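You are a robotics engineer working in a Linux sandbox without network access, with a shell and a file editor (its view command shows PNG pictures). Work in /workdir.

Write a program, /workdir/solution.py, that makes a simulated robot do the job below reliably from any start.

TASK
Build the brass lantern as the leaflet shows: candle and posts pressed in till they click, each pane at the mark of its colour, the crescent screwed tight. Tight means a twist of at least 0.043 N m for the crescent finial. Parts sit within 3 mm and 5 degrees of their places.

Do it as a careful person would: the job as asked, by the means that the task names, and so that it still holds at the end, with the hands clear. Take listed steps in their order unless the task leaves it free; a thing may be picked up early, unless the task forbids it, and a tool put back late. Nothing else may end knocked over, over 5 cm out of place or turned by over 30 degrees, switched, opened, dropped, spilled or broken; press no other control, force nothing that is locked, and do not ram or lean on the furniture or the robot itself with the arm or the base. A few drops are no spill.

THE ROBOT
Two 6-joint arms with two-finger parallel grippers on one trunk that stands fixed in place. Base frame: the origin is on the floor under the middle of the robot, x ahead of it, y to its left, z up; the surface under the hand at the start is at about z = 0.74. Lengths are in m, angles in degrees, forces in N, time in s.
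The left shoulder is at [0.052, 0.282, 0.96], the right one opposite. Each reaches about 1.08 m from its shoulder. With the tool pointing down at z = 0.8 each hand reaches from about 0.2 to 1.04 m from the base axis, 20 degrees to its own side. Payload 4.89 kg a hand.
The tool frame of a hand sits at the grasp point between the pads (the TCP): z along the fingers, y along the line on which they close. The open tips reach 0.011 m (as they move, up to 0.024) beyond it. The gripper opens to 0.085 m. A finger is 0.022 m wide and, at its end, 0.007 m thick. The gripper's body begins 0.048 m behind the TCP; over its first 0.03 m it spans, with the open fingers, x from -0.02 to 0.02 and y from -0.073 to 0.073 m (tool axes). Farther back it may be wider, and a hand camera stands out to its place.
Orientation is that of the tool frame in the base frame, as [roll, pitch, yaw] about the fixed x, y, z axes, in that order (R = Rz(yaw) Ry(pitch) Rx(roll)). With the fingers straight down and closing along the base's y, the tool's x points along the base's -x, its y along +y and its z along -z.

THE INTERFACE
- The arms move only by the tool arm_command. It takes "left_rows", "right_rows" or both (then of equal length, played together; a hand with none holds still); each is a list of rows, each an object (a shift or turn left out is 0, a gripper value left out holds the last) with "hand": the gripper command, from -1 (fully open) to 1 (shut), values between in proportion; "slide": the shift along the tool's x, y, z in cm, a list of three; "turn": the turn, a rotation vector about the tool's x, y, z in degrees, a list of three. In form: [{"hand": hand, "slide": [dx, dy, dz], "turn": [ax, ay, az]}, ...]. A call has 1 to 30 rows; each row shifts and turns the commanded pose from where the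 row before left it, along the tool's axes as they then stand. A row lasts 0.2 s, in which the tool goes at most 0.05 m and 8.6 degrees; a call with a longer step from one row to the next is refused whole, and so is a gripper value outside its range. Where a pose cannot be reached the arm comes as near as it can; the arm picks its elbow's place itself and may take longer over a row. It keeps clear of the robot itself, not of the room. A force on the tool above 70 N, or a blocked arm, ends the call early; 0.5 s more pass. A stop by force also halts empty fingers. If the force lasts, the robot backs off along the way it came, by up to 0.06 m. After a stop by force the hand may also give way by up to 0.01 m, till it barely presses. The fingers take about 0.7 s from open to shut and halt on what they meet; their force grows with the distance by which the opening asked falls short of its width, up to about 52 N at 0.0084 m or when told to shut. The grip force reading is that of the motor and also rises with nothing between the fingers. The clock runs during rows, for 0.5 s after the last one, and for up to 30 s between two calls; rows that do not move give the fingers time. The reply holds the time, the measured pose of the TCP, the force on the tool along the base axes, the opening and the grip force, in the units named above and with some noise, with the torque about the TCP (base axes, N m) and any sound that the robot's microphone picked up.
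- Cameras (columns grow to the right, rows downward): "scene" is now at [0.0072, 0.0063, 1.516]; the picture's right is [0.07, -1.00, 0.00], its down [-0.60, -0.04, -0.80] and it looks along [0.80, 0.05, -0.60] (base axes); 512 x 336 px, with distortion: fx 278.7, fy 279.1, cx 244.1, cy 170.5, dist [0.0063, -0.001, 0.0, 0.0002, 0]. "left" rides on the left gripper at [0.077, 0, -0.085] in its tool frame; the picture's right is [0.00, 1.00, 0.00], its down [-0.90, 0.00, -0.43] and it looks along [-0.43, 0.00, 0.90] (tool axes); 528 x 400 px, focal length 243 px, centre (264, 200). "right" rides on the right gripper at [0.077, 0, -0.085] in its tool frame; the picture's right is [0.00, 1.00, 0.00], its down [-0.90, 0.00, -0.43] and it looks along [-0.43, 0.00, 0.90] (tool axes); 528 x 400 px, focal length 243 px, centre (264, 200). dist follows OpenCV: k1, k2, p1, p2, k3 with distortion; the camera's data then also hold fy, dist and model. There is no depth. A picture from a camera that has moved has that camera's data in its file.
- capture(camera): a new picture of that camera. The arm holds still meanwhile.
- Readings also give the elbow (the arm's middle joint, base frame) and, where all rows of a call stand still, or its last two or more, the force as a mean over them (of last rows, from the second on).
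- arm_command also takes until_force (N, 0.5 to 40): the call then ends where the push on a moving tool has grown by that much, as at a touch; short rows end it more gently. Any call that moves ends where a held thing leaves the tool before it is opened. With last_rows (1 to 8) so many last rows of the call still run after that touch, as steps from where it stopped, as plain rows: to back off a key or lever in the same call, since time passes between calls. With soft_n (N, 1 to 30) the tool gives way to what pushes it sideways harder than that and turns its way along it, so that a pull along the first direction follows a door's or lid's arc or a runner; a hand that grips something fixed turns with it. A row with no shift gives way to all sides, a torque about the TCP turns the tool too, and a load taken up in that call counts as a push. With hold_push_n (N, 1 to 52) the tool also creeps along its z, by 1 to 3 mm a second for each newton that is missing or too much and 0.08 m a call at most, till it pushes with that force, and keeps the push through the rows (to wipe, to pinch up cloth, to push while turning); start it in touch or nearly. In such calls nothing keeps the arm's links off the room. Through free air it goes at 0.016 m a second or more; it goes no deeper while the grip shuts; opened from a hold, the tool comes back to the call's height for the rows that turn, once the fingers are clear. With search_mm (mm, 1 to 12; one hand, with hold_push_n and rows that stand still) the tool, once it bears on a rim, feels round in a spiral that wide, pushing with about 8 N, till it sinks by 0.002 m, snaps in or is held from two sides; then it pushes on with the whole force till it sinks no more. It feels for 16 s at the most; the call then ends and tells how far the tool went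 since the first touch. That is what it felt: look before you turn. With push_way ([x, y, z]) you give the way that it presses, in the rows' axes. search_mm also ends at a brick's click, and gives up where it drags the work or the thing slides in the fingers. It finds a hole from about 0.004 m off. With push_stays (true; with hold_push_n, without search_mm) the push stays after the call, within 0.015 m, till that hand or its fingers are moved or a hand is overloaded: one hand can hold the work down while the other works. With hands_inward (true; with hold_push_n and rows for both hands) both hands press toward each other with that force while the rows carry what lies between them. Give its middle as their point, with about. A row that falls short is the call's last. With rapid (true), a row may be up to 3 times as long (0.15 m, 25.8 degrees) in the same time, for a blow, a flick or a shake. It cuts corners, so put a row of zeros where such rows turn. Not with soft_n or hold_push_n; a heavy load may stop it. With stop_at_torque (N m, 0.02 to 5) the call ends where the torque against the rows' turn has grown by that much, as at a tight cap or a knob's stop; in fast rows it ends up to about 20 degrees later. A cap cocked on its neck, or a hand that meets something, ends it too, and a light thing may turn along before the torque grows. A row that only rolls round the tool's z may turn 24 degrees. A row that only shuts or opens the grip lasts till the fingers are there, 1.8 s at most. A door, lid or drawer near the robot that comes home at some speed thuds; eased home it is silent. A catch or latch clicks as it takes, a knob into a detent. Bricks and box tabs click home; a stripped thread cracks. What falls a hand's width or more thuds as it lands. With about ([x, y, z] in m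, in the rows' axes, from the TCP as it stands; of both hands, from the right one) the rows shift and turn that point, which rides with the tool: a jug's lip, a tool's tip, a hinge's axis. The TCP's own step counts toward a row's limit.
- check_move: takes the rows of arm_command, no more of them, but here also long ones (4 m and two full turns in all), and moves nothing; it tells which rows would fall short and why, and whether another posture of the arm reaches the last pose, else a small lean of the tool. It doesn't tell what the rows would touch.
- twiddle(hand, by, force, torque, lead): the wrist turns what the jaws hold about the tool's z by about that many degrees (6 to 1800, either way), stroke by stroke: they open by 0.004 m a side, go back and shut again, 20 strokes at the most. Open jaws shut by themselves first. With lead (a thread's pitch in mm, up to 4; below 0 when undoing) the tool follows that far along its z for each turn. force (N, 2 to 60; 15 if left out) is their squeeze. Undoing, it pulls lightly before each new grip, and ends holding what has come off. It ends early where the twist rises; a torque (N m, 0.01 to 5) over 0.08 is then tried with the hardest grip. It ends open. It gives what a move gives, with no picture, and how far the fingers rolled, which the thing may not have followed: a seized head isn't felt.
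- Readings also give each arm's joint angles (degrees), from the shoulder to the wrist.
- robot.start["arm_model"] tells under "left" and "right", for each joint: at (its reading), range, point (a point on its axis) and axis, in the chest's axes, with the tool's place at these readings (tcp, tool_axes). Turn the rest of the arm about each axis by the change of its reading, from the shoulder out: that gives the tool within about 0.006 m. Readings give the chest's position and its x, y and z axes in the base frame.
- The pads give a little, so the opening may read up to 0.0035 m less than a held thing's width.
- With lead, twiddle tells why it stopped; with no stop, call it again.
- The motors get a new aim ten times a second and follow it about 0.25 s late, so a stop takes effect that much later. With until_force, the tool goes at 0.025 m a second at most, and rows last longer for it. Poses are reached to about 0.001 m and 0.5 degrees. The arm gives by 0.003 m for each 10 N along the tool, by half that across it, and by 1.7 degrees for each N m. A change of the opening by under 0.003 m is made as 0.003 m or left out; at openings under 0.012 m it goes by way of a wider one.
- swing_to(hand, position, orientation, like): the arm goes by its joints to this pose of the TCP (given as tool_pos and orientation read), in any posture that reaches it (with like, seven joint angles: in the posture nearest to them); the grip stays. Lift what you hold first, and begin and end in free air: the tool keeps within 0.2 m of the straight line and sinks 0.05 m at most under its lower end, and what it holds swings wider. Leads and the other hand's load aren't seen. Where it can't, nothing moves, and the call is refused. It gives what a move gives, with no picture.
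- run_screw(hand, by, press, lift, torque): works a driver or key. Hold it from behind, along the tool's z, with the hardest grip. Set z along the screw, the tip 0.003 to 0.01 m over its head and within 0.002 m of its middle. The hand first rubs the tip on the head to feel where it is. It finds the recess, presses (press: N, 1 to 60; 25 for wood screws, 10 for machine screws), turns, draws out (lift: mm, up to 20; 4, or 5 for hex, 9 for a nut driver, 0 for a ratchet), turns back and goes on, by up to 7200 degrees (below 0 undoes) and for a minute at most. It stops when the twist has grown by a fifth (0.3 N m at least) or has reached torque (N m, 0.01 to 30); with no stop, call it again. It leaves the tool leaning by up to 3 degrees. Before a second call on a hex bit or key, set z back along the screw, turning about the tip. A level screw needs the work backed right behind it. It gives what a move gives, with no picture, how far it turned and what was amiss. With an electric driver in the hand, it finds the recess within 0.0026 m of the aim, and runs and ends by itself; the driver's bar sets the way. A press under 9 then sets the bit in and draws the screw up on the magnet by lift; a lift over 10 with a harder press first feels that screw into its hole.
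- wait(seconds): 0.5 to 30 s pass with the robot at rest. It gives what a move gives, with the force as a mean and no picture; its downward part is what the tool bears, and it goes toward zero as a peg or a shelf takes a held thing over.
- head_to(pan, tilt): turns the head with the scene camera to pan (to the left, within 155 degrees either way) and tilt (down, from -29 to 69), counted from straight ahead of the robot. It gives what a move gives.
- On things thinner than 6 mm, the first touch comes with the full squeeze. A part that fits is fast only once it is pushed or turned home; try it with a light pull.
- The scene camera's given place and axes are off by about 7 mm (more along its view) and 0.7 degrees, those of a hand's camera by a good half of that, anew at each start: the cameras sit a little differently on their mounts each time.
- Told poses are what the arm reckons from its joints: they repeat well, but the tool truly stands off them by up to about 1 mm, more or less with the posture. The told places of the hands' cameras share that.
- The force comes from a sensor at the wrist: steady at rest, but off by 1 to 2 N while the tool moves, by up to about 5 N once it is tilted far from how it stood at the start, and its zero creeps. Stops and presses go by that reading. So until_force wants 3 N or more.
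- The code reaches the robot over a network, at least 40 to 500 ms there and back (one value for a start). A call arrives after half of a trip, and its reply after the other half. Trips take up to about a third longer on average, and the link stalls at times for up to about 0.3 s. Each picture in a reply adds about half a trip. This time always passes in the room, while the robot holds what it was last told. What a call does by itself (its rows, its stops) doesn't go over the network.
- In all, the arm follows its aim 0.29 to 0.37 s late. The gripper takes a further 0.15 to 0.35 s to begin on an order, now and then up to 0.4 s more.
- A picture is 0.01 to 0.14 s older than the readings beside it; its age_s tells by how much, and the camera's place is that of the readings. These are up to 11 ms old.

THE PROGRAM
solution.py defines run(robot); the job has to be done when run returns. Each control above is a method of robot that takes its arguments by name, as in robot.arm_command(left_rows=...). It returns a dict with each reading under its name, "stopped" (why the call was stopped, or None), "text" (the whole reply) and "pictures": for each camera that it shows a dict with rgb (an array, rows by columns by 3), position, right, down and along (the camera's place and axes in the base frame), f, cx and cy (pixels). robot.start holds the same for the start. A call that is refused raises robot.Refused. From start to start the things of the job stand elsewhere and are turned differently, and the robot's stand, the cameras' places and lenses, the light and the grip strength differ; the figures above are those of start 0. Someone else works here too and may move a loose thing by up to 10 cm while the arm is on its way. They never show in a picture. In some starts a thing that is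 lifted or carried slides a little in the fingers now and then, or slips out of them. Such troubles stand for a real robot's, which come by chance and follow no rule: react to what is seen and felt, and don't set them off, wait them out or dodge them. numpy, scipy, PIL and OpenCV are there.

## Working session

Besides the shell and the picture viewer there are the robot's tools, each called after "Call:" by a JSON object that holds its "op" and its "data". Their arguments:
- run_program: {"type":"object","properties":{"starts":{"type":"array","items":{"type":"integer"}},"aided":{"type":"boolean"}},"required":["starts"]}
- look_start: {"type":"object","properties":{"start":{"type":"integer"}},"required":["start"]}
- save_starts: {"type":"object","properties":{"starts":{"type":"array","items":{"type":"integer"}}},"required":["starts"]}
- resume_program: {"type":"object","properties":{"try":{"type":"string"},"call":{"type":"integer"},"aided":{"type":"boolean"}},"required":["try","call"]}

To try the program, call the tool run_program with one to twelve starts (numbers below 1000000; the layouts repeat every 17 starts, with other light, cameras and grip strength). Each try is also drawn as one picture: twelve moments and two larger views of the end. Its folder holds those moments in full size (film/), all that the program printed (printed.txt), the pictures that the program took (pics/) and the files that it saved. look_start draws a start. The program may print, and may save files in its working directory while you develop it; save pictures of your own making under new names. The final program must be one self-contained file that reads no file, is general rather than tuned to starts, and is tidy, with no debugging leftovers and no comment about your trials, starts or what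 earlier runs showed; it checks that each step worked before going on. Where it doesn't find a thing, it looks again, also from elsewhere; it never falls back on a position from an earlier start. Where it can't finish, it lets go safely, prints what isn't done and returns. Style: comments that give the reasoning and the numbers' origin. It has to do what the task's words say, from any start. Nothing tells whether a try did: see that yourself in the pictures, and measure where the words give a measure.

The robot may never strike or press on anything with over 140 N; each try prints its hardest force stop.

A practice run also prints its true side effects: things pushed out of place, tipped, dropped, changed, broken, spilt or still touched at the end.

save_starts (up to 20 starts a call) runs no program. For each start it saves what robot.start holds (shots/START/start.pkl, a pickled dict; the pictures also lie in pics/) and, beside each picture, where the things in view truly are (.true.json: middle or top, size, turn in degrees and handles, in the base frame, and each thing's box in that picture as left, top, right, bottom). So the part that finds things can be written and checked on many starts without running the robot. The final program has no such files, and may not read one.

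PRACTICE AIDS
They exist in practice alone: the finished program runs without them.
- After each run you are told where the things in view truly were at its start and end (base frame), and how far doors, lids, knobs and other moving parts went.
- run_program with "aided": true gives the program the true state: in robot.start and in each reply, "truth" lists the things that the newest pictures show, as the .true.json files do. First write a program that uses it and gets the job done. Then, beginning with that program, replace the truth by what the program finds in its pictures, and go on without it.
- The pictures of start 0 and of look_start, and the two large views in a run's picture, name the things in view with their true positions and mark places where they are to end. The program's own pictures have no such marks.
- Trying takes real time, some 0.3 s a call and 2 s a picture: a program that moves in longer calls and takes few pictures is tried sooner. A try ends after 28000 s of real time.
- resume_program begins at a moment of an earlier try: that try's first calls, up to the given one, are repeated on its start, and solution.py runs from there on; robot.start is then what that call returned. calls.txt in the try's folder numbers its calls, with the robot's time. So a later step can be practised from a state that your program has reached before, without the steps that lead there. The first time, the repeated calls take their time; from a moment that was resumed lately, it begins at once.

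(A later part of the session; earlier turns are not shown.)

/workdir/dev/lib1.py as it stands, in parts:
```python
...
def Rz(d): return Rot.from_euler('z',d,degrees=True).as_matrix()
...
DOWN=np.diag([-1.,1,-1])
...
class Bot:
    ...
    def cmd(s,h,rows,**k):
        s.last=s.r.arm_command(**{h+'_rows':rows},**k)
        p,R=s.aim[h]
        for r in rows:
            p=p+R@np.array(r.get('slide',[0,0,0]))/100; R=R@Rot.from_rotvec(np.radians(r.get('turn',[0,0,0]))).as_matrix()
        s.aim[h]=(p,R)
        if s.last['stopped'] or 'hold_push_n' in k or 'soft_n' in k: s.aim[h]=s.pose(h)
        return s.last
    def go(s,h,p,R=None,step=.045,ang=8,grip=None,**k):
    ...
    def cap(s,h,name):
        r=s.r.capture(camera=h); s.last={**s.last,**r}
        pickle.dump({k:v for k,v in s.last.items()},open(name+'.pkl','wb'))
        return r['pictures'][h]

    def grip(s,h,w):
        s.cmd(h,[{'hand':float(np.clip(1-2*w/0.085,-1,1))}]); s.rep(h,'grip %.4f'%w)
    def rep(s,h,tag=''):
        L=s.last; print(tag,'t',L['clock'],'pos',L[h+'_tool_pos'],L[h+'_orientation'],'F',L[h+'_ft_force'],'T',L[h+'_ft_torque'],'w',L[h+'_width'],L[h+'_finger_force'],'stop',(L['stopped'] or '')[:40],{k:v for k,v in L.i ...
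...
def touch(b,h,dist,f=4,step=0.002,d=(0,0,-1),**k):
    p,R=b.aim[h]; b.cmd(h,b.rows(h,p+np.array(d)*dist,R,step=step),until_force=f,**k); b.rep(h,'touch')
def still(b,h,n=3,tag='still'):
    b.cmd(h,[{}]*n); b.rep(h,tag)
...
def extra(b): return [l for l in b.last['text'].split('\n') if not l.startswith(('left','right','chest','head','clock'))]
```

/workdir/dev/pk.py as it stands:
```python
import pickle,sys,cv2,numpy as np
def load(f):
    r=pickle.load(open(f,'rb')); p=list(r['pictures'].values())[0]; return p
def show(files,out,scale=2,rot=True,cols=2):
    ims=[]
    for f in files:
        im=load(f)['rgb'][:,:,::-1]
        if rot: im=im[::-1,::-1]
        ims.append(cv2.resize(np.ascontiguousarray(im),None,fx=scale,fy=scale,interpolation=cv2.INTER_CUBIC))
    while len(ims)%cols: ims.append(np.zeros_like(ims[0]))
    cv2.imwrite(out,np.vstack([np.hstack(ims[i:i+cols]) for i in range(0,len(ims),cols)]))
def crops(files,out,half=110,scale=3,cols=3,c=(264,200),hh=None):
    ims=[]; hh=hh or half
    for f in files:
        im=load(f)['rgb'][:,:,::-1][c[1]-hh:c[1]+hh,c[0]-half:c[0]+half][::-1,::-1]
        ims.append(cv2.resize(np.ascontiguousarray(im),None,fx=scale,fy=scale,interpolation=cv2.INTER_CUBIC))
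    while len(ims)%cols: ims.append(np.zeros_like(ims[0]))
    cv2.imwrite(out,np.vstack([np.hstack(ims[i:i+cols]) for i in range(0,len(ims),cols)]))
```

```bash
cd /workdir/dev; python -c "
import pk
pk.show(['../runs/011_start15/'+n+'.pkl' for n in ['fin_pre','fin_grip','ho_B0','ho_B1','ho_A2','ho_B4','st_top','st_side0','st_side1']],'../view/a.png',scale=1,cols=3)
"; cat ../runs/011_start15/calls.txt | tail -42 | cut -c1-150
```

```text
253 481.2 s arm_command
254 481.3 s capture
255 482.6 s arm_command
256 486.3 s arm_command
257 488.0 s arm_command
258 488.1 s capture
259 489.2 s arm_command
260 491.1 s arm_command
261 493.3 s arm_command
262 493.4 s capture
263 494.5 s arm_command
264 496.0 s arm_command
265 497.3 s arm_command
266 497.4 s capture
267 498.9 s arm_command
268 500.6 s arm_command
269 503.4 s arm_command
270 503.4 s capture
271 506.1 s arm_command
272 508.8 s arm_command
273 508.9 s capture
274 510.0 s arm_command
275 510.1 s capture
276 510.2 s capture
277 512.4 s arm_command
278 512.5 s capture
279 512.6 s capture
280 514.1 s arm_command
281 515.7 s arm_command
282 515.8 s capture
283 516.9 s arm_command
284 517.0 s capture
285 517.1 s capture
286 518.9 s arm_command
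287 520.4 s arm_command
288 522.3 s arm_command
289 523.7 s arm_command
290 523.8 s capture
291 526.4 s arm_command
292 526.5 s capture
293 529.5 s arm_command
294 529.6 s capture
```

View /workdir/view/a.png

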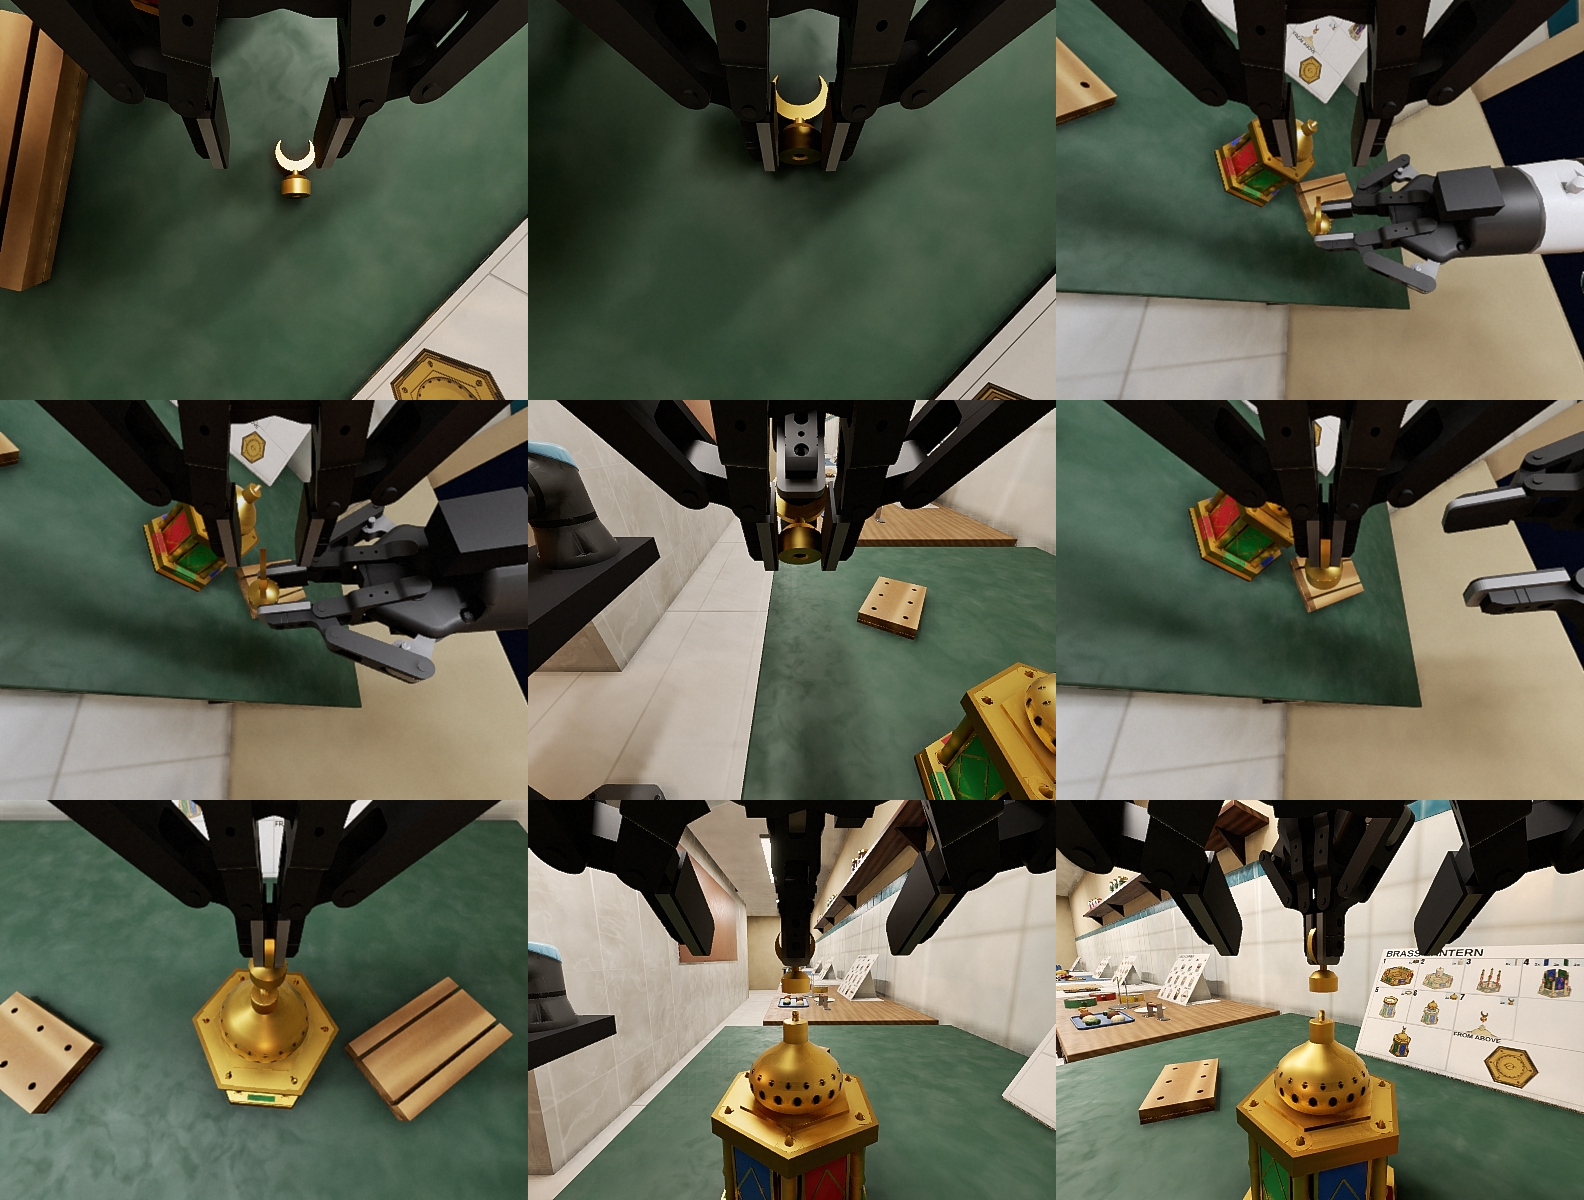

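View /workdir/runs/011_start15/film.png

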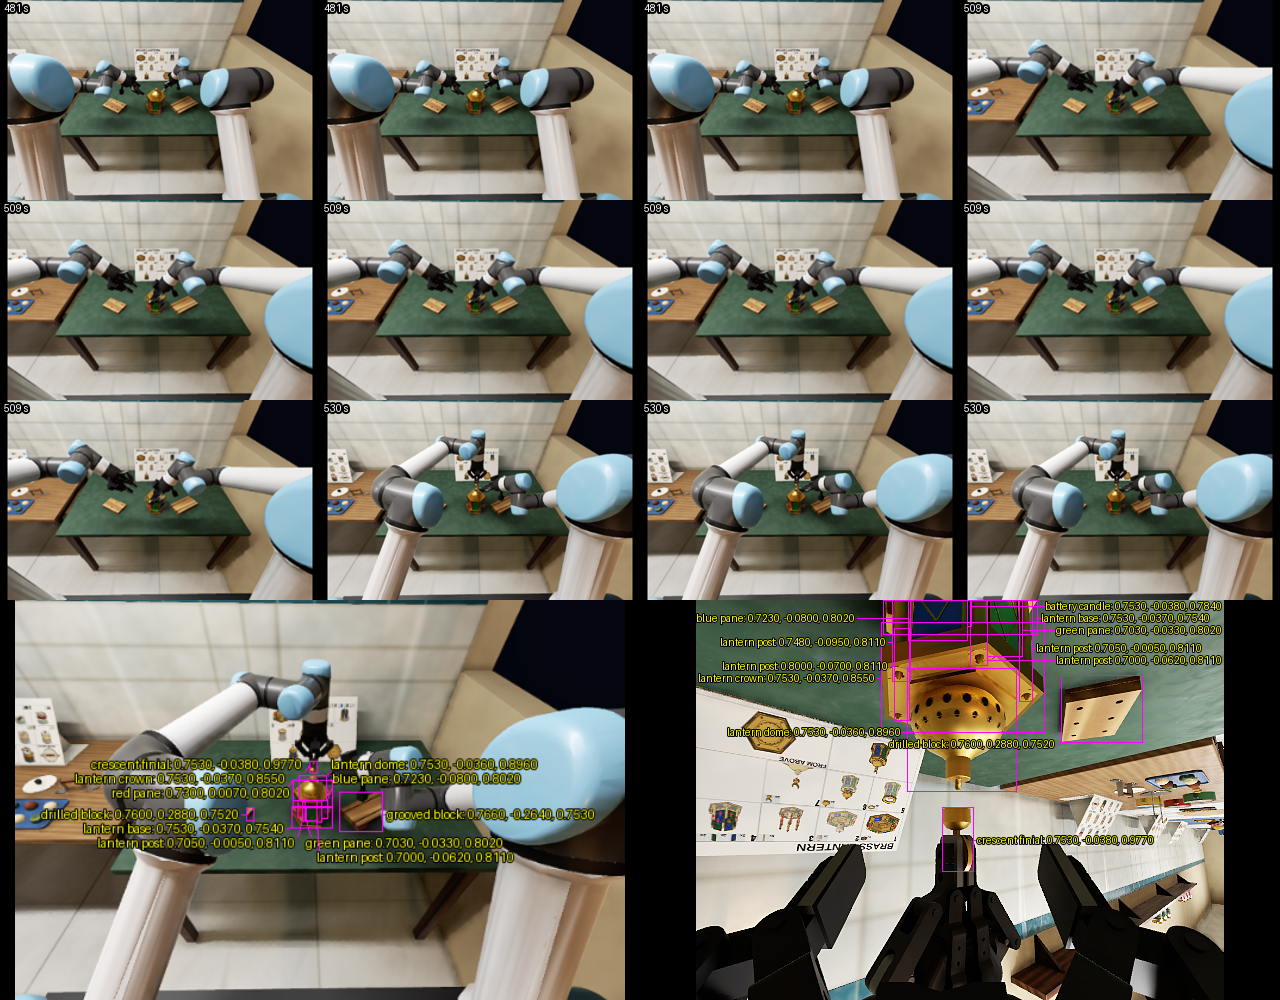

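```bash
cd /workdir; cat dev/lib1.py > solution.py; cat >> solution.py <<'EOF'
def run(robot):
    b=Bot(robot); h='left'
    b.aim[h]=(np.array([0.7537,-0.0371,0.9979]),DOWN)
    c=np.array([0.7537,-0.0358,0.9375])
    b.go(h,c+[0,0,.0454+.015],Rz(120)@DOWN); b.rep(h,'hover'); print(b.last['left_joint angles']); b.cap('right','sc0')
    touch(b,h,0.03,3,step=.001); b.cap('right','sc1'); still(b,h)
    for i in range(4):
        b.cmd(h,[{'turn':[0,0,10]}]*6,hold_push_n=3,stop_at_torque=0.05); b.rep(h,'turn'); still(b,h,4); print(b.last['left_joint angles'][-1])
    b.cap('right','sc2')
    b.grip(h,0.02); b.cap('right','sc3')
    for i in range(8):
        r=robot.twiddle(hand=h,by=240,force=20,torque=0.06,lead=0.8); b.last=r; b.rep(h,'twiddle'); print(extra(b)); b.cap('right','tw%d'%i)
        if r['stopped']: break
EOF
```

```text
(no output)
```

Call:
{"op": "resume_program", "data": {"try": "011_start15", "call": 294, "aided": true}}

```text
start 15: the program crashed; ended at 534 s after 3 calls; force stops 0; side effects: ln finial is still touched; picture: runs/012_start15/film.png
truly, at the start (base frame, m): lantern base middle [0.752, -0.037, 0.754], turned 85.0 degrees; red pane middle [0.706, -0.225, 0.798], turned -58.0 degrees; green pane middle [0.828, -0.302, 0.798], turned -58.0 degrees; blue pane middle [0.74, -0.281, 0.798], turned -58.0 degrees; red pane middle [0.794, -0.247, 0.798], turned -58.0 degrees; green pane middle [0.774, -0.336, 0.798], turned -58.0 degrees; blue pane middle [0.76, -0.192, 0.798], turned -58.0 degrees; lantern crown middle [0.956, 0.071, 0.747], turned 174.0 degrees; lantern dome middle [0.938, -0.264, 0.781], turned -99.0 degrees; battery candle middle [0.716, 0.123, 0.758], turned 101.0 degrees; lantern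 post middle [0.763, 0.35, 0.806], turned -120.0 degrees; lantern post middle [0.736, 0.302, 0.806], turned -120.0 degrees; lantern post middle [0.709, 0.254, 0.806], turned -120.0 degrees; lantern post middle [0.812, 0.322, 0.806], turned -120.0 degrees; lantern post middle [0.785, 0.274, 0.806], turned -120.0 degrees; lantern post middle [0.757, 0.226, 0.806], turned -120.0 degrees
truly, at the end (base frame, m): lantern base middle [0.753, -0.037, 0.754], turned 85.0 degrees; red pane middle [0.73, 0.007, 0.802], turned 25.0 degrees; blue pane middle [0.78, 0.004, 0.802], turned -34.0 degrees; green pane middle [0.703, -0.033, 0.802], turned 86.0 degrees; blue pane middle [0.723, -0.08, 0.802], turned -35.0 degrees; lantern crown middle [0.753, -0.037, 0.855], turned 85.0 degrees; lantern dome middle [0.753, -0.036, 0.896], turned -94.0 degrees; battery candle middle [0.753, -0.038, 0.784], turned -83.0 degrees; lantern post middle [0.757, 0.02, 0.811], turned -120.0 degrees; lantern post middle [0.705, -0.005, 0.811], turned -120.0 degrees; lantern post middle [0.7, -0.062, 0.811], turned -120.0 degrees; lantern post middle [0.748, -0.095, 0.811], turned -120.0 degrees; lantern post middle [0.8, -0.07, 0.811], turned -109.0 degrees; lantern post middle [0.805, -0.013, 0.811], turned -120.0 degrees; crescent finial middle [0.753, -0.037, 0.977], turned -60.0 degrees; grooved block middle [0.766, -0.264, 0.753], turned -58.0 degrees
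hover t 533.4 pos [0.7535, -0.0367, 0.9979] [179.8, 0.1, -60.0] F [0.4, -0.3, -0.2] T [0.0, 0.05, 0.0] w 0.004 34.6 stop  {}
[24.1, 50.7, 0.0, 37.8, 88.2, 89.9, 144.0]
Traceback (most recent call last):
  File "solution.py", line 84, in run
    touch(b,h,0.03,3,step=.001); b.cap('right','sc1'); still(b,h)
    ~~~~~^^^^^^^^^^^^^^^^^^^^^^
  File "solution.py", line 70, in touch
    p,R=b.aim[h]; b.cmd(h,b.rows(h,p+np.array(d)*dist,R,step=step),until_force=f,**k); b.rep(h,'touch')
                  ~~~~~^^^^^^^^^^^^^^^^^^^^^^^^^^^^^^^^^^^^^^^^^^^^^^^^^^^^^^^^^^^^^^
  File "solution.py", line 41, in cmd
    s.last=s.r.arm_command(**{h+'_rows':rows},**k)
           ~~~~~~~~~~~~~~~^^^^^^^^^^^^^^^^^^^^^^^^
Refused: the rows must be a list of 1 to 30 entries
```

```bash
cd /workdir; sed -i 's/touch(b,h,0.03,3,step=.001)/touch(b,h,0.028,3,step=.001)/; s/c=np.array(\[0.7537,-0.0358,0.9375\])/c=np.array([0.7539,-0.0352,0.9375])/' solution.py
```

```text
(no output)
```

Call:
{"op": "resume_program", "data": {"try": "011_start15", "call": 294, "aided": true}}

```text
start 15: the program ran to its end; ended at 732 s after 32 calls; force stops 0; side effects: none; picture: runs/013_start15/film.png
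truly, at the start (base frame, m): lantern base middle [0.752, -0.037, 0.754], turned 85.0 degrees; red pane middle [0.706, -0.225, 0.798], turned -58.0 degrees; green pane middle [0.828, -0.302, 0.798], turned -58.0 degrees; blue pane middle [0.74, -0.281, 0.798], turned -58.0 degrees; red pane middle [0.794, -0.247, 0.798], turned -58.0 degrees; green pane middle [0.774, -0.336, 0.798], turned -58.0 degrees; blue pane middle [0.76, -0.192, 0.798], turned -58.0 degrees; lantern crown middle [0.956, 0.071, 0.747], turned 174.0 degrees; lantern dome middle [0.938, -0.264, 0.781], turned -99.0 degrees; battery candle middle [0.716, 0.123, 0.758], turned 101.0 degrees; lantern post middle [0.763, 0.35, 0.806], turned -120.0 degrees; lantern post middle [0.736, 0.302, 0.806], turned -120.0 degrees; lantern post middle [0.709, 0.254, 0.806], turned -120.0 degrees; lantern post middle [0.812, 0.322, 0.806], turned -120.0 degrees; lantern post middle [0.785, 0.274, 0.806], turned -120.0 degrees; lantern post middle [0.757, 0.226, 0.806], turned -120.0 degrees
truly, at the end (base frame, m): lantern base middle [0.753, -0.037, 0.754], turned 85.0 degrees; red pane middle [0.73, 0.008, 0.802], turned 25.0 degrees; green pane middle [0.703, -0.033, 0.802], turned 86.0 degrees; blue pane middle [0.723, -0.08, 0.802], turned -35.0 degrees; lantern crown middle [0.753, -0.036, 0.855], turned 85.0 degrees; lantern dome middle [0.753, -0.036, 0.896], turned -95.0 degrees; battery candle middle [0.753, -0.038, 0.784], turned -83.0 degrees; lantern post middle [0.705, -0.004, 0.811], turned -120.0 degrees; lantern post middle [0.7, -0.062, 0.811], turned -120.0 degrees; lantern post middle [0.748, -0.095, 0.811], turned -120.0 degrees; lantern post middle [0.801, -0.07, 0.811], turned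 -109.0 degrees; crescent finial middle [0.753, -0.036, 0.957], turned 120.0 degrees; grooved block middle [0.766, -0.264, 0.753], turned -58.0 degrees; drilled block middle [0.76, 0.288, 0.752], turned -120.0 degrees
 0.004 34.9 stop  {}
still t 550.9 pos [0.7537, -0.0359, 0.9782] [-179.8, -0.3, 119.8] F [0.3, -0.6, 2.4] T [0.21, 0.05, 0.0] w 0.004 35.0 stop  {}
-36.2
turn t 552.9 pos [0.7536, -0.0361, 0.9779] [-179.9, -0.3, 59.6] F [0.6, -1.6, 2.6] T [0.1, 0.05, 0.0] w 0.004 35.1 stop  {}
still t 554.4 pos [0.7536, -0.036, 0.9779] [-179.9, -0.4, 59.5] F [0.6, -1.3, 2.4] T [0.09, 0.05, 0.0] w 0.004 34.9 stop  {}
-96.3
grip 0.0200 t 555.8 pos [0.7533, -0.036, 0.9768] [179.9, 0.1, 60.0] F [0.4, -0.3, 0.1] T [0.03, 0.05, 0.01] w 0.02 0.0 stop  {}
twiddle t 573.6 pos [0.7547, -0.0363, 0.9774] [-180.0, 0.3, -0.1] F [0.8, 0.1, -0.3] T [-0.03, 0.11, 0.01] w 0.0128 0.1 stop  {'fingers rolled': 240.0, 'strokes': 2}
['stops so far: 3, the hardest at 74 N', 'fingers rolled: 240.0', 'strokes: 2']
twiddle t 601.2 pos [0.7546, -0.0369, 0.9769] [179.8, 0.2, 119.8] F [0.5, -0.3, 0.2] T [0.01, 0.05, 0.01] w 0.0128 0.1 stop  {'fingers rolled': 240.0, 'strokes': 3}
['stops so far: 3, the hardest at 74 N', 'fingers rolled: 240.0', 'strokes: 3']
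twiddle t 620.5 pos [0.7543, -0.036, 0.9771] [179.9, 0.4, 59.7] F [0.5, 0.4, -0.1] T [-0.08, 0.05, 0.0] w 0.0128 0.1 stop  {'fingers rolled': 240.0, 'strokes': 3}
['stops so far: 3, the hardest at 74 N', 'fingers rolled: 240.0', 'strokes: 3']
twiddle t 647.7 pos [0.754, -0.0357, 0.9776] [-179.8, 0.4, -180.0] F [0.3, 0.2, -0.1] T [-0.05, 0.02, 0.0] w 0.0128 0.1 stop  {'fingers rolled': 240.0, 'strokes': 3}
['stops so far: 3, the hardest at 74 N', 'fingers rolled: 240.0', 'strokes: 3']
twiddle t 666.8 pos [0.754, -0.0346, 0.9779] [179.7, 0.9, 119.8] F [0.7, 0.4, -0.1] T [-0.08, 0.07, -0.01] w 0.0128 0.0 stop  {'fingers rolled': 240.0, 'strokes': 3}
['stops so far: 3, the hardest at 74 N', 'fingers rolled: 240.0', 'strokes: 3']
twiddle t 685.5 pos [0.7535, -0.0348, 0.9776] [179.5, 0.5, 59.7] F [0.3, -0.1, -0.3] T [-0.01, 0.04, 0.0] w 0.0128 0.1 stop  {'fingers rolled': 240.0, 'strokes': 3}
['stops so far: 3, the hardest at 74 N', 'fingers rolled: 240.0', 'strokes: 3']
twiddle t 713.3 pos [0.7536, -0.0344, 0.9779] [-179.3, 0.1, 179.9] F [0.7, 0.0, 0.0] T [-0.02, 0.07, 0.02] w 0.0128 0.1 stop  {'fingers rolled': 240.0, 'strokes': 3}
['stops so far: 3, the hardest at 74 N', 'fingers rolled: 240.0', 'strokes: 3']
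twiddle t 732.0 pos [0.753, -0.0334, 0.9783] [-179.6, 1.2, 119.7] F [0.6, 0.3, 0.4] T [-0.05, 0.05, -0.01] w 0.0128 0.0 stop  {'fingers rolled': 240.0, 'strokes': 3}
['stops so far: 3, the hardest at 74 N', 'fingers rolled: 240.0', 'strokes: 3']
```

```bash
cd /workdir/dev; head -20 ../runs/013_start15/printed.txt; python -c "
import pk
pk.crops(['../runs/013_start15/'+n+'.pkl' for n in ['sc0','sc1','sc2','sc3','tw0','tw1','tw3','tw7']],'../view/a.png',half=40,hh=60,scale=5,cols=4,c=(262,215))
"
```

```text
hover t 533.4 pos [0.7538, -0.0358, 0.9973] [179.8, 0.1, -60.0] F [0.3, -0.3, -0.5] T [0.0, 0.03, 0.0] w 0.004 34.9 stop  {}
[24.0, 50.5, 0.0, 38.1, 88.4, 89.9, 143.9]
touch t 538.4 pos [0.7538, -0.0361, 0.9787] [179.8, 0.0, -60.1] F [0.1, 0.0, 0.8] T [-0.06, 0.0, -0.01] w 0.004 34.6 stop stopped in row 22 (left hand): the force {}
still t 539.9 pos [0.7538, -0.0362, 0.9787] [179.8, 0.0, -60.1] F [0.4, -0.4, 0.4] T [-0.01, 0.01, -0.02] w 0.004 34.9 stop  {}
turn t 542.2 pos [0.7537, -0.0362, 0.9784] [179.9, -0.1, -120.1] F [0.0, 0.1, 2.2] T [-0.15, 0.08, 0.01] w 0.004 34.9 stop  {}
still t 543.7 pos [0.7538, -0.0361, 0.9784] [179.9, -0.1, -120.1] F [-0.1, -0.1, 2.3] T [-0.15, 0.05, 0.01] w 0.004 34.7 stop  {}
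83.9
turn t 546.0 pos [0.7538, -0.0361, 0.9782] [180.0, -0.3, 179.9] F [1.6, -0.1, 2.1] T [0.0, 0.18, 0.03] w 0.004 34.6 stop  {}
still t 547.5 pos [0.7536, -0.0358, 0.9783] [-180.0, -0.4, -180.0] F [1.5, -0.1, 3.7] T [0.02, 0.27, 0.0] w 0.004 34.2 stop  {}
24.0
turn t 549.4 pos [0.7537, -0.0359, 0.9782] [-179.8, -0.3, 119.8] F [0.5, -0.3, 2.3] T [0.18, 0.05, 0.01] w 0.004 34.9 stop  {}
still t 550.9 pos [0.7537, -0.0359, 0.9782] [-179.8, -0.3, 119.8] F [0.3, -0.6, 2.4] T [0.21, 0.05, 0.0] w 0.004 35.0 stop  {}
-36.2
turn t 552.9 pos [0.7536, -0.0361, 0.9779] [-179.9, -0.3, 59.6] F [0.6, -1.6, 2.6] T [0.1, 0.05, 0.0] w 0.004 35.1 stop  {}
still t 554.4 pos [0.7536, -0.036, 0.9779] [-179.9, -0.4, 59.5] F [0.6, -1.3, 2.4] T [0.09, 0.05, 0.0] w 0.004 34.9 stop  {}
-96.3
grip 0.0200 t 555.8 pos [0.7533, -0.036, 0.9768] [179.9, 0.1, 60.0] F [0.4, -0.3, 0.1] T [0.03, 0.05, 0.01] w 0.02 0.0 stop  {}
twiddle t 573.6 pos [0.7547, -0.0363, 0.9774] [-180.0, 0.3, -0.1] F [0.8, 0.1, -0.3] T [-0.03, 0.11, 0.01] w 0.0128 0.1 stop  {'fingers rolled': 240.0, 'strokes': 2}
['stops so far: 3, the hardest at 74 N', 'fingers rolled: 240.0', 'strokes: 2']
twiddle t 601.2 pos [0.7546, -0.0369, 0.9769] [179.8, 0.2, 119.8] F [0.5, -0.3, 0.2] T [0.01, 0.05, 0.01] w 0.0128 0.1 stop  {'fingers rolled': 240.0, 'strokes': 3}
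```

View /workdir/view/a.png

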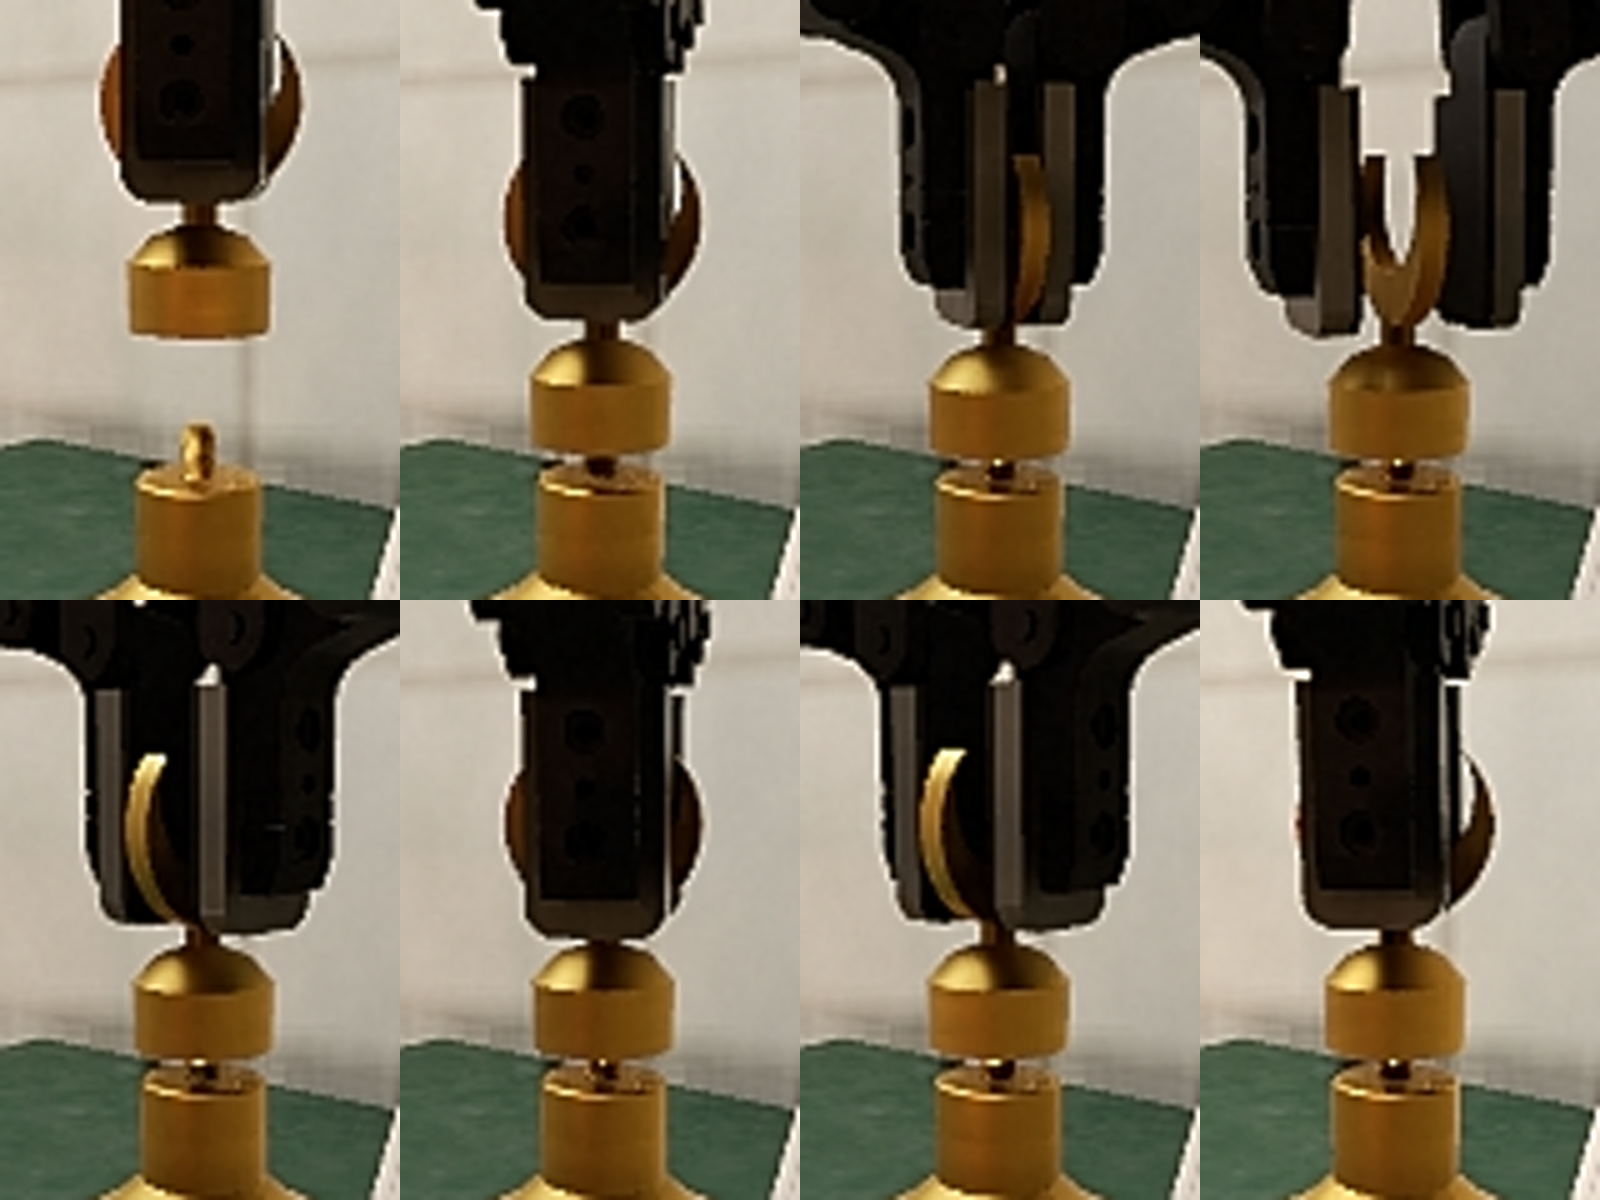

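```bash
cd /workdir; grep -n -m3 twiddle runs/013_start15/calls.txt; cat dev/lib1.py > solution.py; cat >> solution.py <<'EOF'
def run(robot):
    b=Bot(robot); h='left'
    b.grip(h,0.045)
    tight=False
    for i in range(10):
        b.cmd(h,[{'turn':[0,0,-20]}]*9); b.grip(h,0.0)
        b.cmd(h,[{'turn':[0,0,10]}]*18,hold_push_n=2,stop_at_torque=0.04); b.rep(h,'turn'); st=b.last['stopped']; print(st); still(b,h,4); print(b.last['left_joint angles'][-1]); b.cap('right','s%d'%i)
        if st: break
        b.grip(h,0.045)
    for i in range(25):
        b.cmd(h,[{'turn':[0,0,2]},{},{},{},{}]); b.rep(h,'inch')
        if abs(b.last['left_ft_torque'][2])>0.3: break
    b.cap('right','end'); b.grip(h,0.045)
EOF
```

```text
311:311 573.6 s twiddle
313:313 601.2 s twiddle
315:315 620.5 s twiddle
```

Call:
{"op": "resume_program", "data": {"try": "013_start15", "call": 310, "aided": true}}

```text
start 15: the program ran to its end; ended at 636 s after 45 calls; force stops 0; side effects: none; picture: runs/014_start15/film.png
truly, at the start (base frame, m): lantern base middle [0.752, -0.037, 0.754], turned 85.0 degrees; red pane middle [0.706, -0.225, 0.798], turned -58.0 degrees; green pane middle [0.828, -0.302, 0.798], turned -58.0 degrees; blue pane middle [0.74, -0.281, 0.798], turned -58.0 degrees; red pane middle [0.794, -0.247, 0.798], turned -58.0 degrees; green pane middle [0.774, -0.336, 0.798], turned -58.0 degrees; blue pane middle [0.76, -0.192, 0.798], turned -58.0 degrees; lantern crown middle [0.956, 0.071, 0.747], turned 174.0 degrees; lantern dome middle [0.938, -0.264, 0.781], turned -99.0 degrees; battery candle middle [0.716, 0.123, 0.758], turned 101.0 degrees; lantern post middle [0.763, 0.35, 0.806], turned -120.0 degrees; lantern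 post middle [0.736, 0.302, 0.806], turned -120.0 degrees; lantern post middle [0.709, 0.254, 0.806], turned -120.0 degrees; lantern post middle [0.812, 0.322, 0.806], turned -120.0 degrees; lantern post middle [0.785, 0.274, 0.806], turned -120.0 degrees; lantern post middle [0.757, 0.226, 0.806], turned -120.0 degrees
truly, at the end (base frame, m): lantern base middle [0.753, -0.037, 0.754], turned 85.0 degrees; red pane middle [0.73, 0.007, 0.802], turned 25.0 degrees; green pane middle [0.703, -0.033, 0.802], turned 86.0 degrees; blue pane middle [0.722, -0.08, 0.802], turned -35.0 degrees; lantern crown middle [0.753, -0.037, 0.855], turned 85.0 degrees; lantern dome middle [0.754, -0.037, 0.896], turned -96.0 degrees; battery candle middle [0.753, -0.038, 0.784], turned -83.0 degrees; lantern post middle [0.705, -0.005, 0.811], turned -120.0 degrees; lantern post middle [0.7, -0.062, 0.811], turned -120.0 degrees; lantern post middle [0.748, -0.095, 0.811], turned -120.0 degrees; lantern post middle [0.8, -0.07, 0.811], turned -109.0 degrees; crescent finial middle [0.754, -0.037, 0.956], turned -92.0 degrees; grooved block middle [0.766, -0.264, 0.753], turned -58.0 degrees; drilled block middle [0.76, 0.288, 0.752], turned -120.0 degrees
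] w 0.004 34.3 stop  {}
inch t 603.4 pos [0.7538, -0.0363, 0.976] [179.9, 0.1, 124.0] F [0.9, 0.2, -0.4] T [-0.04, 0.1, -0.01] w 0.004 34.5 stop  {}
inch t 605.1 pos [0.7538, -0.0363, 0.976] [179.9, 0.1, 121.9] F [0.8, 0.1, -0.1] T [-0.02, 0.11, 0.01] w 0.004 35.4 stop  {}
inch t 606.8 pos [0.7538, -0.0363, 0.976] [179.9, 0.1, 120.0] F [0.3, 0.4, 0.0] T [-0.04, 0.0, 0.02] w 0.004 34.7 stop  {}
inch t 608.5 pos [0.7538, -0.0363, 0.976] [179.9, 0.1, 118.0] F [0.5, 0.3, -0.1] T [-0.04, 0.06, 0.01] w 0.004 35.3 stop  {}
inch t 610.2 pos [0.7538, -0.0363, 0.976] [179.9, 0.1, 116.0] F [0.5, 0.3, -0.2] T [-0.05, 0.04, 0.0] w 0.004 35.0 stop  {}
inch t 611.9 pos [0.7538, -0.0363, 0.976] [179.9, 0.1, 113.8] F [0.7, 0.0, 0.1] T [-0.01, 0.11, 0.01] w 0.004 34.9 stop  {}
inch t 613.6 pos [0.7538, -0.0363, 0.976] [179.9, 0.1, 112.1] F [0.3, 0.3, 0.2] T [-0.03, 0.04, 0.0] w 0.004 35.0 stop  {}
inch t 615.3 pos [0.7538, -0.0363, 0.976] [179.9, 0.1, 110.0] F [0.6, 0.4, 0.4] T [-0.05, 0.08, 0.01] w 0.004 35.0 stop  {}
inch t 617.0 pos [0.7538, -0.0363, 0.976] [179.9, 0.1, 107.9] F [0.7, 0.3, -0.4] T [-0.04, 0.07, 0.02] w 0.004 34.5 stop  {}
inch t 618.7 pos [0.7538, -0.0363, 0.976] [179.9, 0.1, 105.8] F [0.7, 0.4, 0.0] T [-0.05, 0.07, 0.03] w 0.004 34.7 stop  {}
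inch t 620.5 pos [0.7538, -0.0363, 0.976] [179.9, 0.1, 104.1] F [0.5, 0.2, 0.0] T [-0.04, 0.04, 0.01] w 0.004 34.9 stop  {}
inch t 622.2 pos [0.7538, -0.0363, 0.976] [179.9, 0.1, 102.1] F [0.8, -0.3, -0.1] T [0.03, 0.07, 0.0] w 0.004 35.2 stop  {}
inch t 623.9 pos [0.7538, -0.0362, 0.976] [179.9, 0.1, 100.1] F [0.1, -0.1, -0.1] T [-0.01, 0.02, 0.01] w 0.004 34.4 stop  {}
inch t 625.6 pos [0.7538, -0.0362, 0.976] [179.9, 0.1, 98.1] F [0.9, -0.2, 0.3] T [0.01, 0.11, 0.0] w 0.004 34.8 stop  {}
inch t 627.3 pos [0.7538, -0.0362, 0.976] [179.9, 0.1, 96.1] F [0.8, 0.0, 0.0] T [0.01, 0.06, -0.02] w 0.004 35.1 stop  {}
inch t 629.0 pos [0.7538, -0.0362, 0.976] [179.9, 0.1, 93.9] F [0.6, 0.1, 0.0] T [0.0, 0.04, 0.0] w 0.004 34.9 stop  {}
inch t 630.7 pos [0.7538, -0.0362, 0.976] [179.9, 0.1, 91.9] F [0.3, 0.0, 0.4] T [0.0, 0.02, 0.0] w 0.004 35.1 stop  {}
inch t 632.4 pos [0.7538, -0.0362, 0.976] [179.9, 0.1, 90.1] F [0.3, 0.0, -0.2] T [-0.01, 0.01, 0.0] w 0.004 35.0 stop  {}
inch t 634.1 pos [0.7538, -0.0362, 0.976] [179.9, 0.2, 88.0] F [0.2, 0.1, 0.3] T [0.0, 0.01, 0.0] w 0.004 34.4 stop  {}
grip 0.0450 t 635.8 pos [0.7538, -0.0363, 0.976] [179.9, 0.2, 88.0] F [0.2, -0.3, -0.1] T [0.04, 0.03, -0.02] w 0.0448 0.0 stop  {}
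```

```bash
cd /workdir; cat runs/014_start15/printed.txt | cut -c1-220
```

```text
grip 0.0450 t 557.2 pos [0.7534, -0.036, 0.9768] [179.9, 0.1, 60.0] F [0.7, -0.1, -0.2] T [0.02, 0.1, 0.0] w 0.0448 0.0 stop  {}
grip 0.0000 t 561.3 pos [0.7542, -0.0365, 0.9774] [179.8, 0.0, -120.1] F [-0.1, -0.5, -0.2] T [0.03, 0.12, 0.01] w 0.004 35.2 stop  {}
turn t 566.0 pos [0.7541, -0.0363, 0.9769] [179.9, 0.0, 60.0] F [1.1, 0.0, 2.4] T [0.0, 0.08, 0.01] w 0.004 34.9 stop  {}
None
still t 567.5 pos [0.754, -0.0363, 0.9769] [179.9, 0.0, 60.1] F [1.0, -0.3, 2.4] T [0.02, 0.07, -0.01] w 0.004 34.9 stop  {}
-95.9
grip 0.0450 t 569.3 pos [0.7539, -0.0361, 0.976] [179.9, 0.0, 60.1] F [0.6, 0.0, -0.3] T [-0.01, 0.07, -0.01] w 0.0448 0.1 stop  {}
grip 0.0000 t 573.6 pos [0.7537, -0.0363, 0.9767] [180.0, 0.1, -120.0] F [0.8, -0.2, 0.9] T [-0.01, 0.08, 0.02] w 0.004 34.7 stop  {}
turn t 577.9 pos [0.7536, -0.0364, 0.9762] [-179.9, 0.1, 59.8] F [0.5, -0.4, 2.3] T [0.05, 0.02, 0.0] w 0.004 34.8 stop  {}
None
still t 579.4 pos [0.7536, -0.0364, 0.9762] [-179.9, 0.1, 59.7] F [1.1, 0.0, 2.6] T [-0.01, 0.09, 0.0] w 0.004 35.0 stop  {}
-96.2
grip 0.0450 t 581.0 pos [0.7537, -0.0363, 0.975] [-179.9, 0.1, 60.2] F [0.4, -0.3, 0.1] T [0.01, 0.04, -0.02] w 0.0448 0.1 stop  {}
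grip 0.0000 t 585.0 pos [0.7536, -0.0364, 0.9762] [179.8, 0.2, -119.9] F [0.1, 0.0, 2.6] T [0.02, 0.07, -0.03] w 0.004 35.2 stop  {}
turn t 589.7 pos [0.7537, -0.0363, 0.976] [179.9, 0.1, 137.7] F [0.6, 0.2, 0.6] T [-0.03, 0.02, -0.01] w 0.004 35.1 stop stopped in row 11 (left hand): the torqu {}
stopped in row 11 (left hand): the torque grew by the amount asked; the commanded pose is now the measured one
still t 591.2 pos [0.7537, -0.0363, 0.976] [179.9, 0.1, 137.8] F [0.4, 0.2, 0.4] T [-0.02, 0.03, -0.01] w 0.004 35.0 stop  {}
-18.1
inch t 593.1 pos [0.7537, -0.0363, 0.976] [179.9, 0.1, 136.1] F [0.7, 0.5, -0.1] T [-0.08, 0.06, 0.0] w 0.004 34.5 stop  {}
inch t 594.8 pos [0.7537, -0.0363, 0.976] [179.9, 0.1, 134.1] F [0.6, 0.1, -0.4] T [-0.03, 0.05, 0.0] w 0.004 35.1 stop  {}
inch t 596.5 pos [0.7537, -0.0363, 0.976] [179.9, 0.1, 132.1] F [0.5, 0.0, -0.1] T [-0.01, 0.04, 0.0] w 0.004 34.9 stop  {}
inch t 598.2 pos [0.7538, -0.0363, 0.976] [179.9, 0.1, 130.0] F [0.3, 0.2, -0.1] T [-0.05, 0.01, -0.01] w 0.004 35.0 stop  {}
inch t 599.9 pos [0.7538, -0.0363, 0.976] [179.9, 0.1, 127.9] F [0.8, 0.6, -0.1] T [-0.1, 0.09, 0.0] w 0.004 34.7 stop  {}
inch t 601.6 pos [0.7538, -0.0363, 0.976] [179.9, 0.1, 126.1] F [0.8, 0.4, -0.3] T [-0.07, 0.09, -0.01] w 0.004 34.3 stop  {}
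inch t 603.4 pos [0.7538, -0.0363, 0.976] [179.9, 0.1, 124.0] F [0.9, 0.2, -0.4] T [-0.04, 0.1, -0.01] w 0.004 34.5 stop  {}
inch t 605.1 pos [0.7538, -0.0363, 0.976] [179.9, 0.1, 121.9] F [0.8, 0.1, -0.1] T [-0.02, 0.11, 0.01] w 0.004 35.4 stop  {}
inch t 606.8 pos [0.7538, -0.0363, 0.976] [179.9, 0.1, 120.0] F [0.3, 0.4, 0.0] T [-0.04, 0.0, 0.02] w 0.004 34.7 stop  {}
inch t 608.5 pos [0.7538, -0.0363, 0.976] [179.9, 0.1, 118.0] F [0.5, 0.3, -0.1] T [-0.04, 0.06, 0.01] w 0.004 35.3 stop  {}
inch t 610.2 pos [0.7538, -0.0363, 0.976] [179.9, 0.1, 116.0] F [0.5, 0.3, -0.2] T [-0.05, 0.04, 0.0] w 0.004 35.0 stop  {}
inch t 611.9 pos [0.7538, -0.0363, 0.976] [179.9, 0.1, 113.8] F [0.7, 0.0, 0.1] T [-0.01, 0.11, 0.01] w 0.004 34.9 stop  {}
inch t 613.6 pos [0.7538, -0.0363, 0.976] [179.9, 0.1, 112.1] F [0.3, 0.3, 0.2] T [-0.03, 0.04, 0.0] w 0.004 35.0 stop  {}
inch t 615.3 pos [0.7538, -0.0363, 0.976] [179.9, 0.1, 110.0] F [0.6, 0.4, 0.4] T [-0.05, 0.08, 0.01] w 0.004 35.0 stop  {}
inch t 617.0 pos [0.7538, -0.0363, 0.976] [179.9, 0.1, 107.9] F [0.7, 0.3, -0.4] T [-0.04, 0.07, 0.02] w 0.004 34.5 stop  {}
inch t 618.7 pos [0.7538, -0.0363, 0.976] [179.9, 0.1, 105.8] F [0.7, 0.4, 0.0] T [-0.05, 0.07, 0.03] w 0.004 34.7 stop  {}
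inch t 620.5 pos [0.7538, -0.0363, 0.976] [179.9, 0.1, 104.1] F [0.5, 0.2, 0.0] T [-0.04, 0.04, 0.01] w 0.004 34.9 stop  {}
inch t 622.2 pos [0.7538, -0.0363, 0.976] [179.9, 0.1, 102.1] F [0.8, -0.3, -0.1] T [0.03, 0.07, 0.0] w 0.004 35.2 stop  {}
inch t 623.9 pos [0.7538, -0.0362, 0.976] [179.9, 0.1, 100.1] F [0.1, -0.1, -0.1] T [-0.01, 0.02, 0.01] w 0.004 34.4 stop  {}
inch t 625.6 pos [0.7538, -0.0362, 0.976] [179.9, 0.1, 98.1] F [0.9, -0.2, 0.3] T [0.01, 0.11, 0.0] w 0.004 34.8 stop  {}
inch t 627.3 pos [0.7538, -0.0362, 0.976] [179.9, 0.1, 96.1] F [0.8, 0.0, 0.0] T [0.01, 0.06, -0.02] w 0.004 35.1 stop  {}
inch t 629.0 pos [0.7538, -0.0362, 0.976] [179.9, 0.1, 93.9] F [0.6, 0.1, 0.0] T [0.0, 0.04, 0.0] w 0.004 34.9 stop  {}
inch t 630.7 pos [0.7538, -0.0362, 0.976] [179.9, 0.1, 91.9] F [0.3, 0.0, 0.4] T [0.0, 0.02, 0.0] w 0.004 35.1 stop  {}
inch t 632.4 pos [0.7538, -0.0362, 0.976] [179.9, 0.1, 90.1] F [0.3, 0.0, -0.2] T [-0.01, 0.01, 0.0] w 0.004 35.0 stop  {}
inch t 634.1 pos [0.7538, -0.0362, 0.976] [179.9, 0.2, 88.0] F [0.2, 0.1, 0.3] T [0.0, 0.01, 0.0] w 0.004 34.4 stop  {}
grip 0.0450 t 635.8 pos [0.7538, -0.0363, 0.976] [179.9, 0.2, 88.0] F [0.2, -0.3, -0.1] T [0.04, 0.03, -0.02] w 0.0448 0.0 stop  {}
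```

```bash
cd /workdir; tail -1 runs/014_start15/calls.txt; cat dev/lib1.py > solution.py; cat >> solution.py <<'EOF'
def run(robot):
    b=Bot(robot); h='left'
    for i in range(14):
        b.cmd(h,[{'turn':[0,0,-20]}]*9); b.grip(h,0.0)
        b.cmd(h,[{'turn':[0,0,10]}]*18,hold_push_n=2,stop_at_torque=0.08); b.rep(h,'turn'); st=b.last['stopped']; still(b,h,6); print(b.last['left_joint angles'][-1])
        if st: break
        b.grip(h,0.045)
    b.cap('right','tight')
    for i in range(15):
        b.cmd(h,[{'turn':[0,0,2]},{},{},{},{}]); b.rep(h,'inch')
        if abs(b.last['left_ft_torque'][2])>0.3: break
    b.cap('right','end'); b.grip(h,0.045)
EOF
```

```text
355 635.8 s arm_command
```

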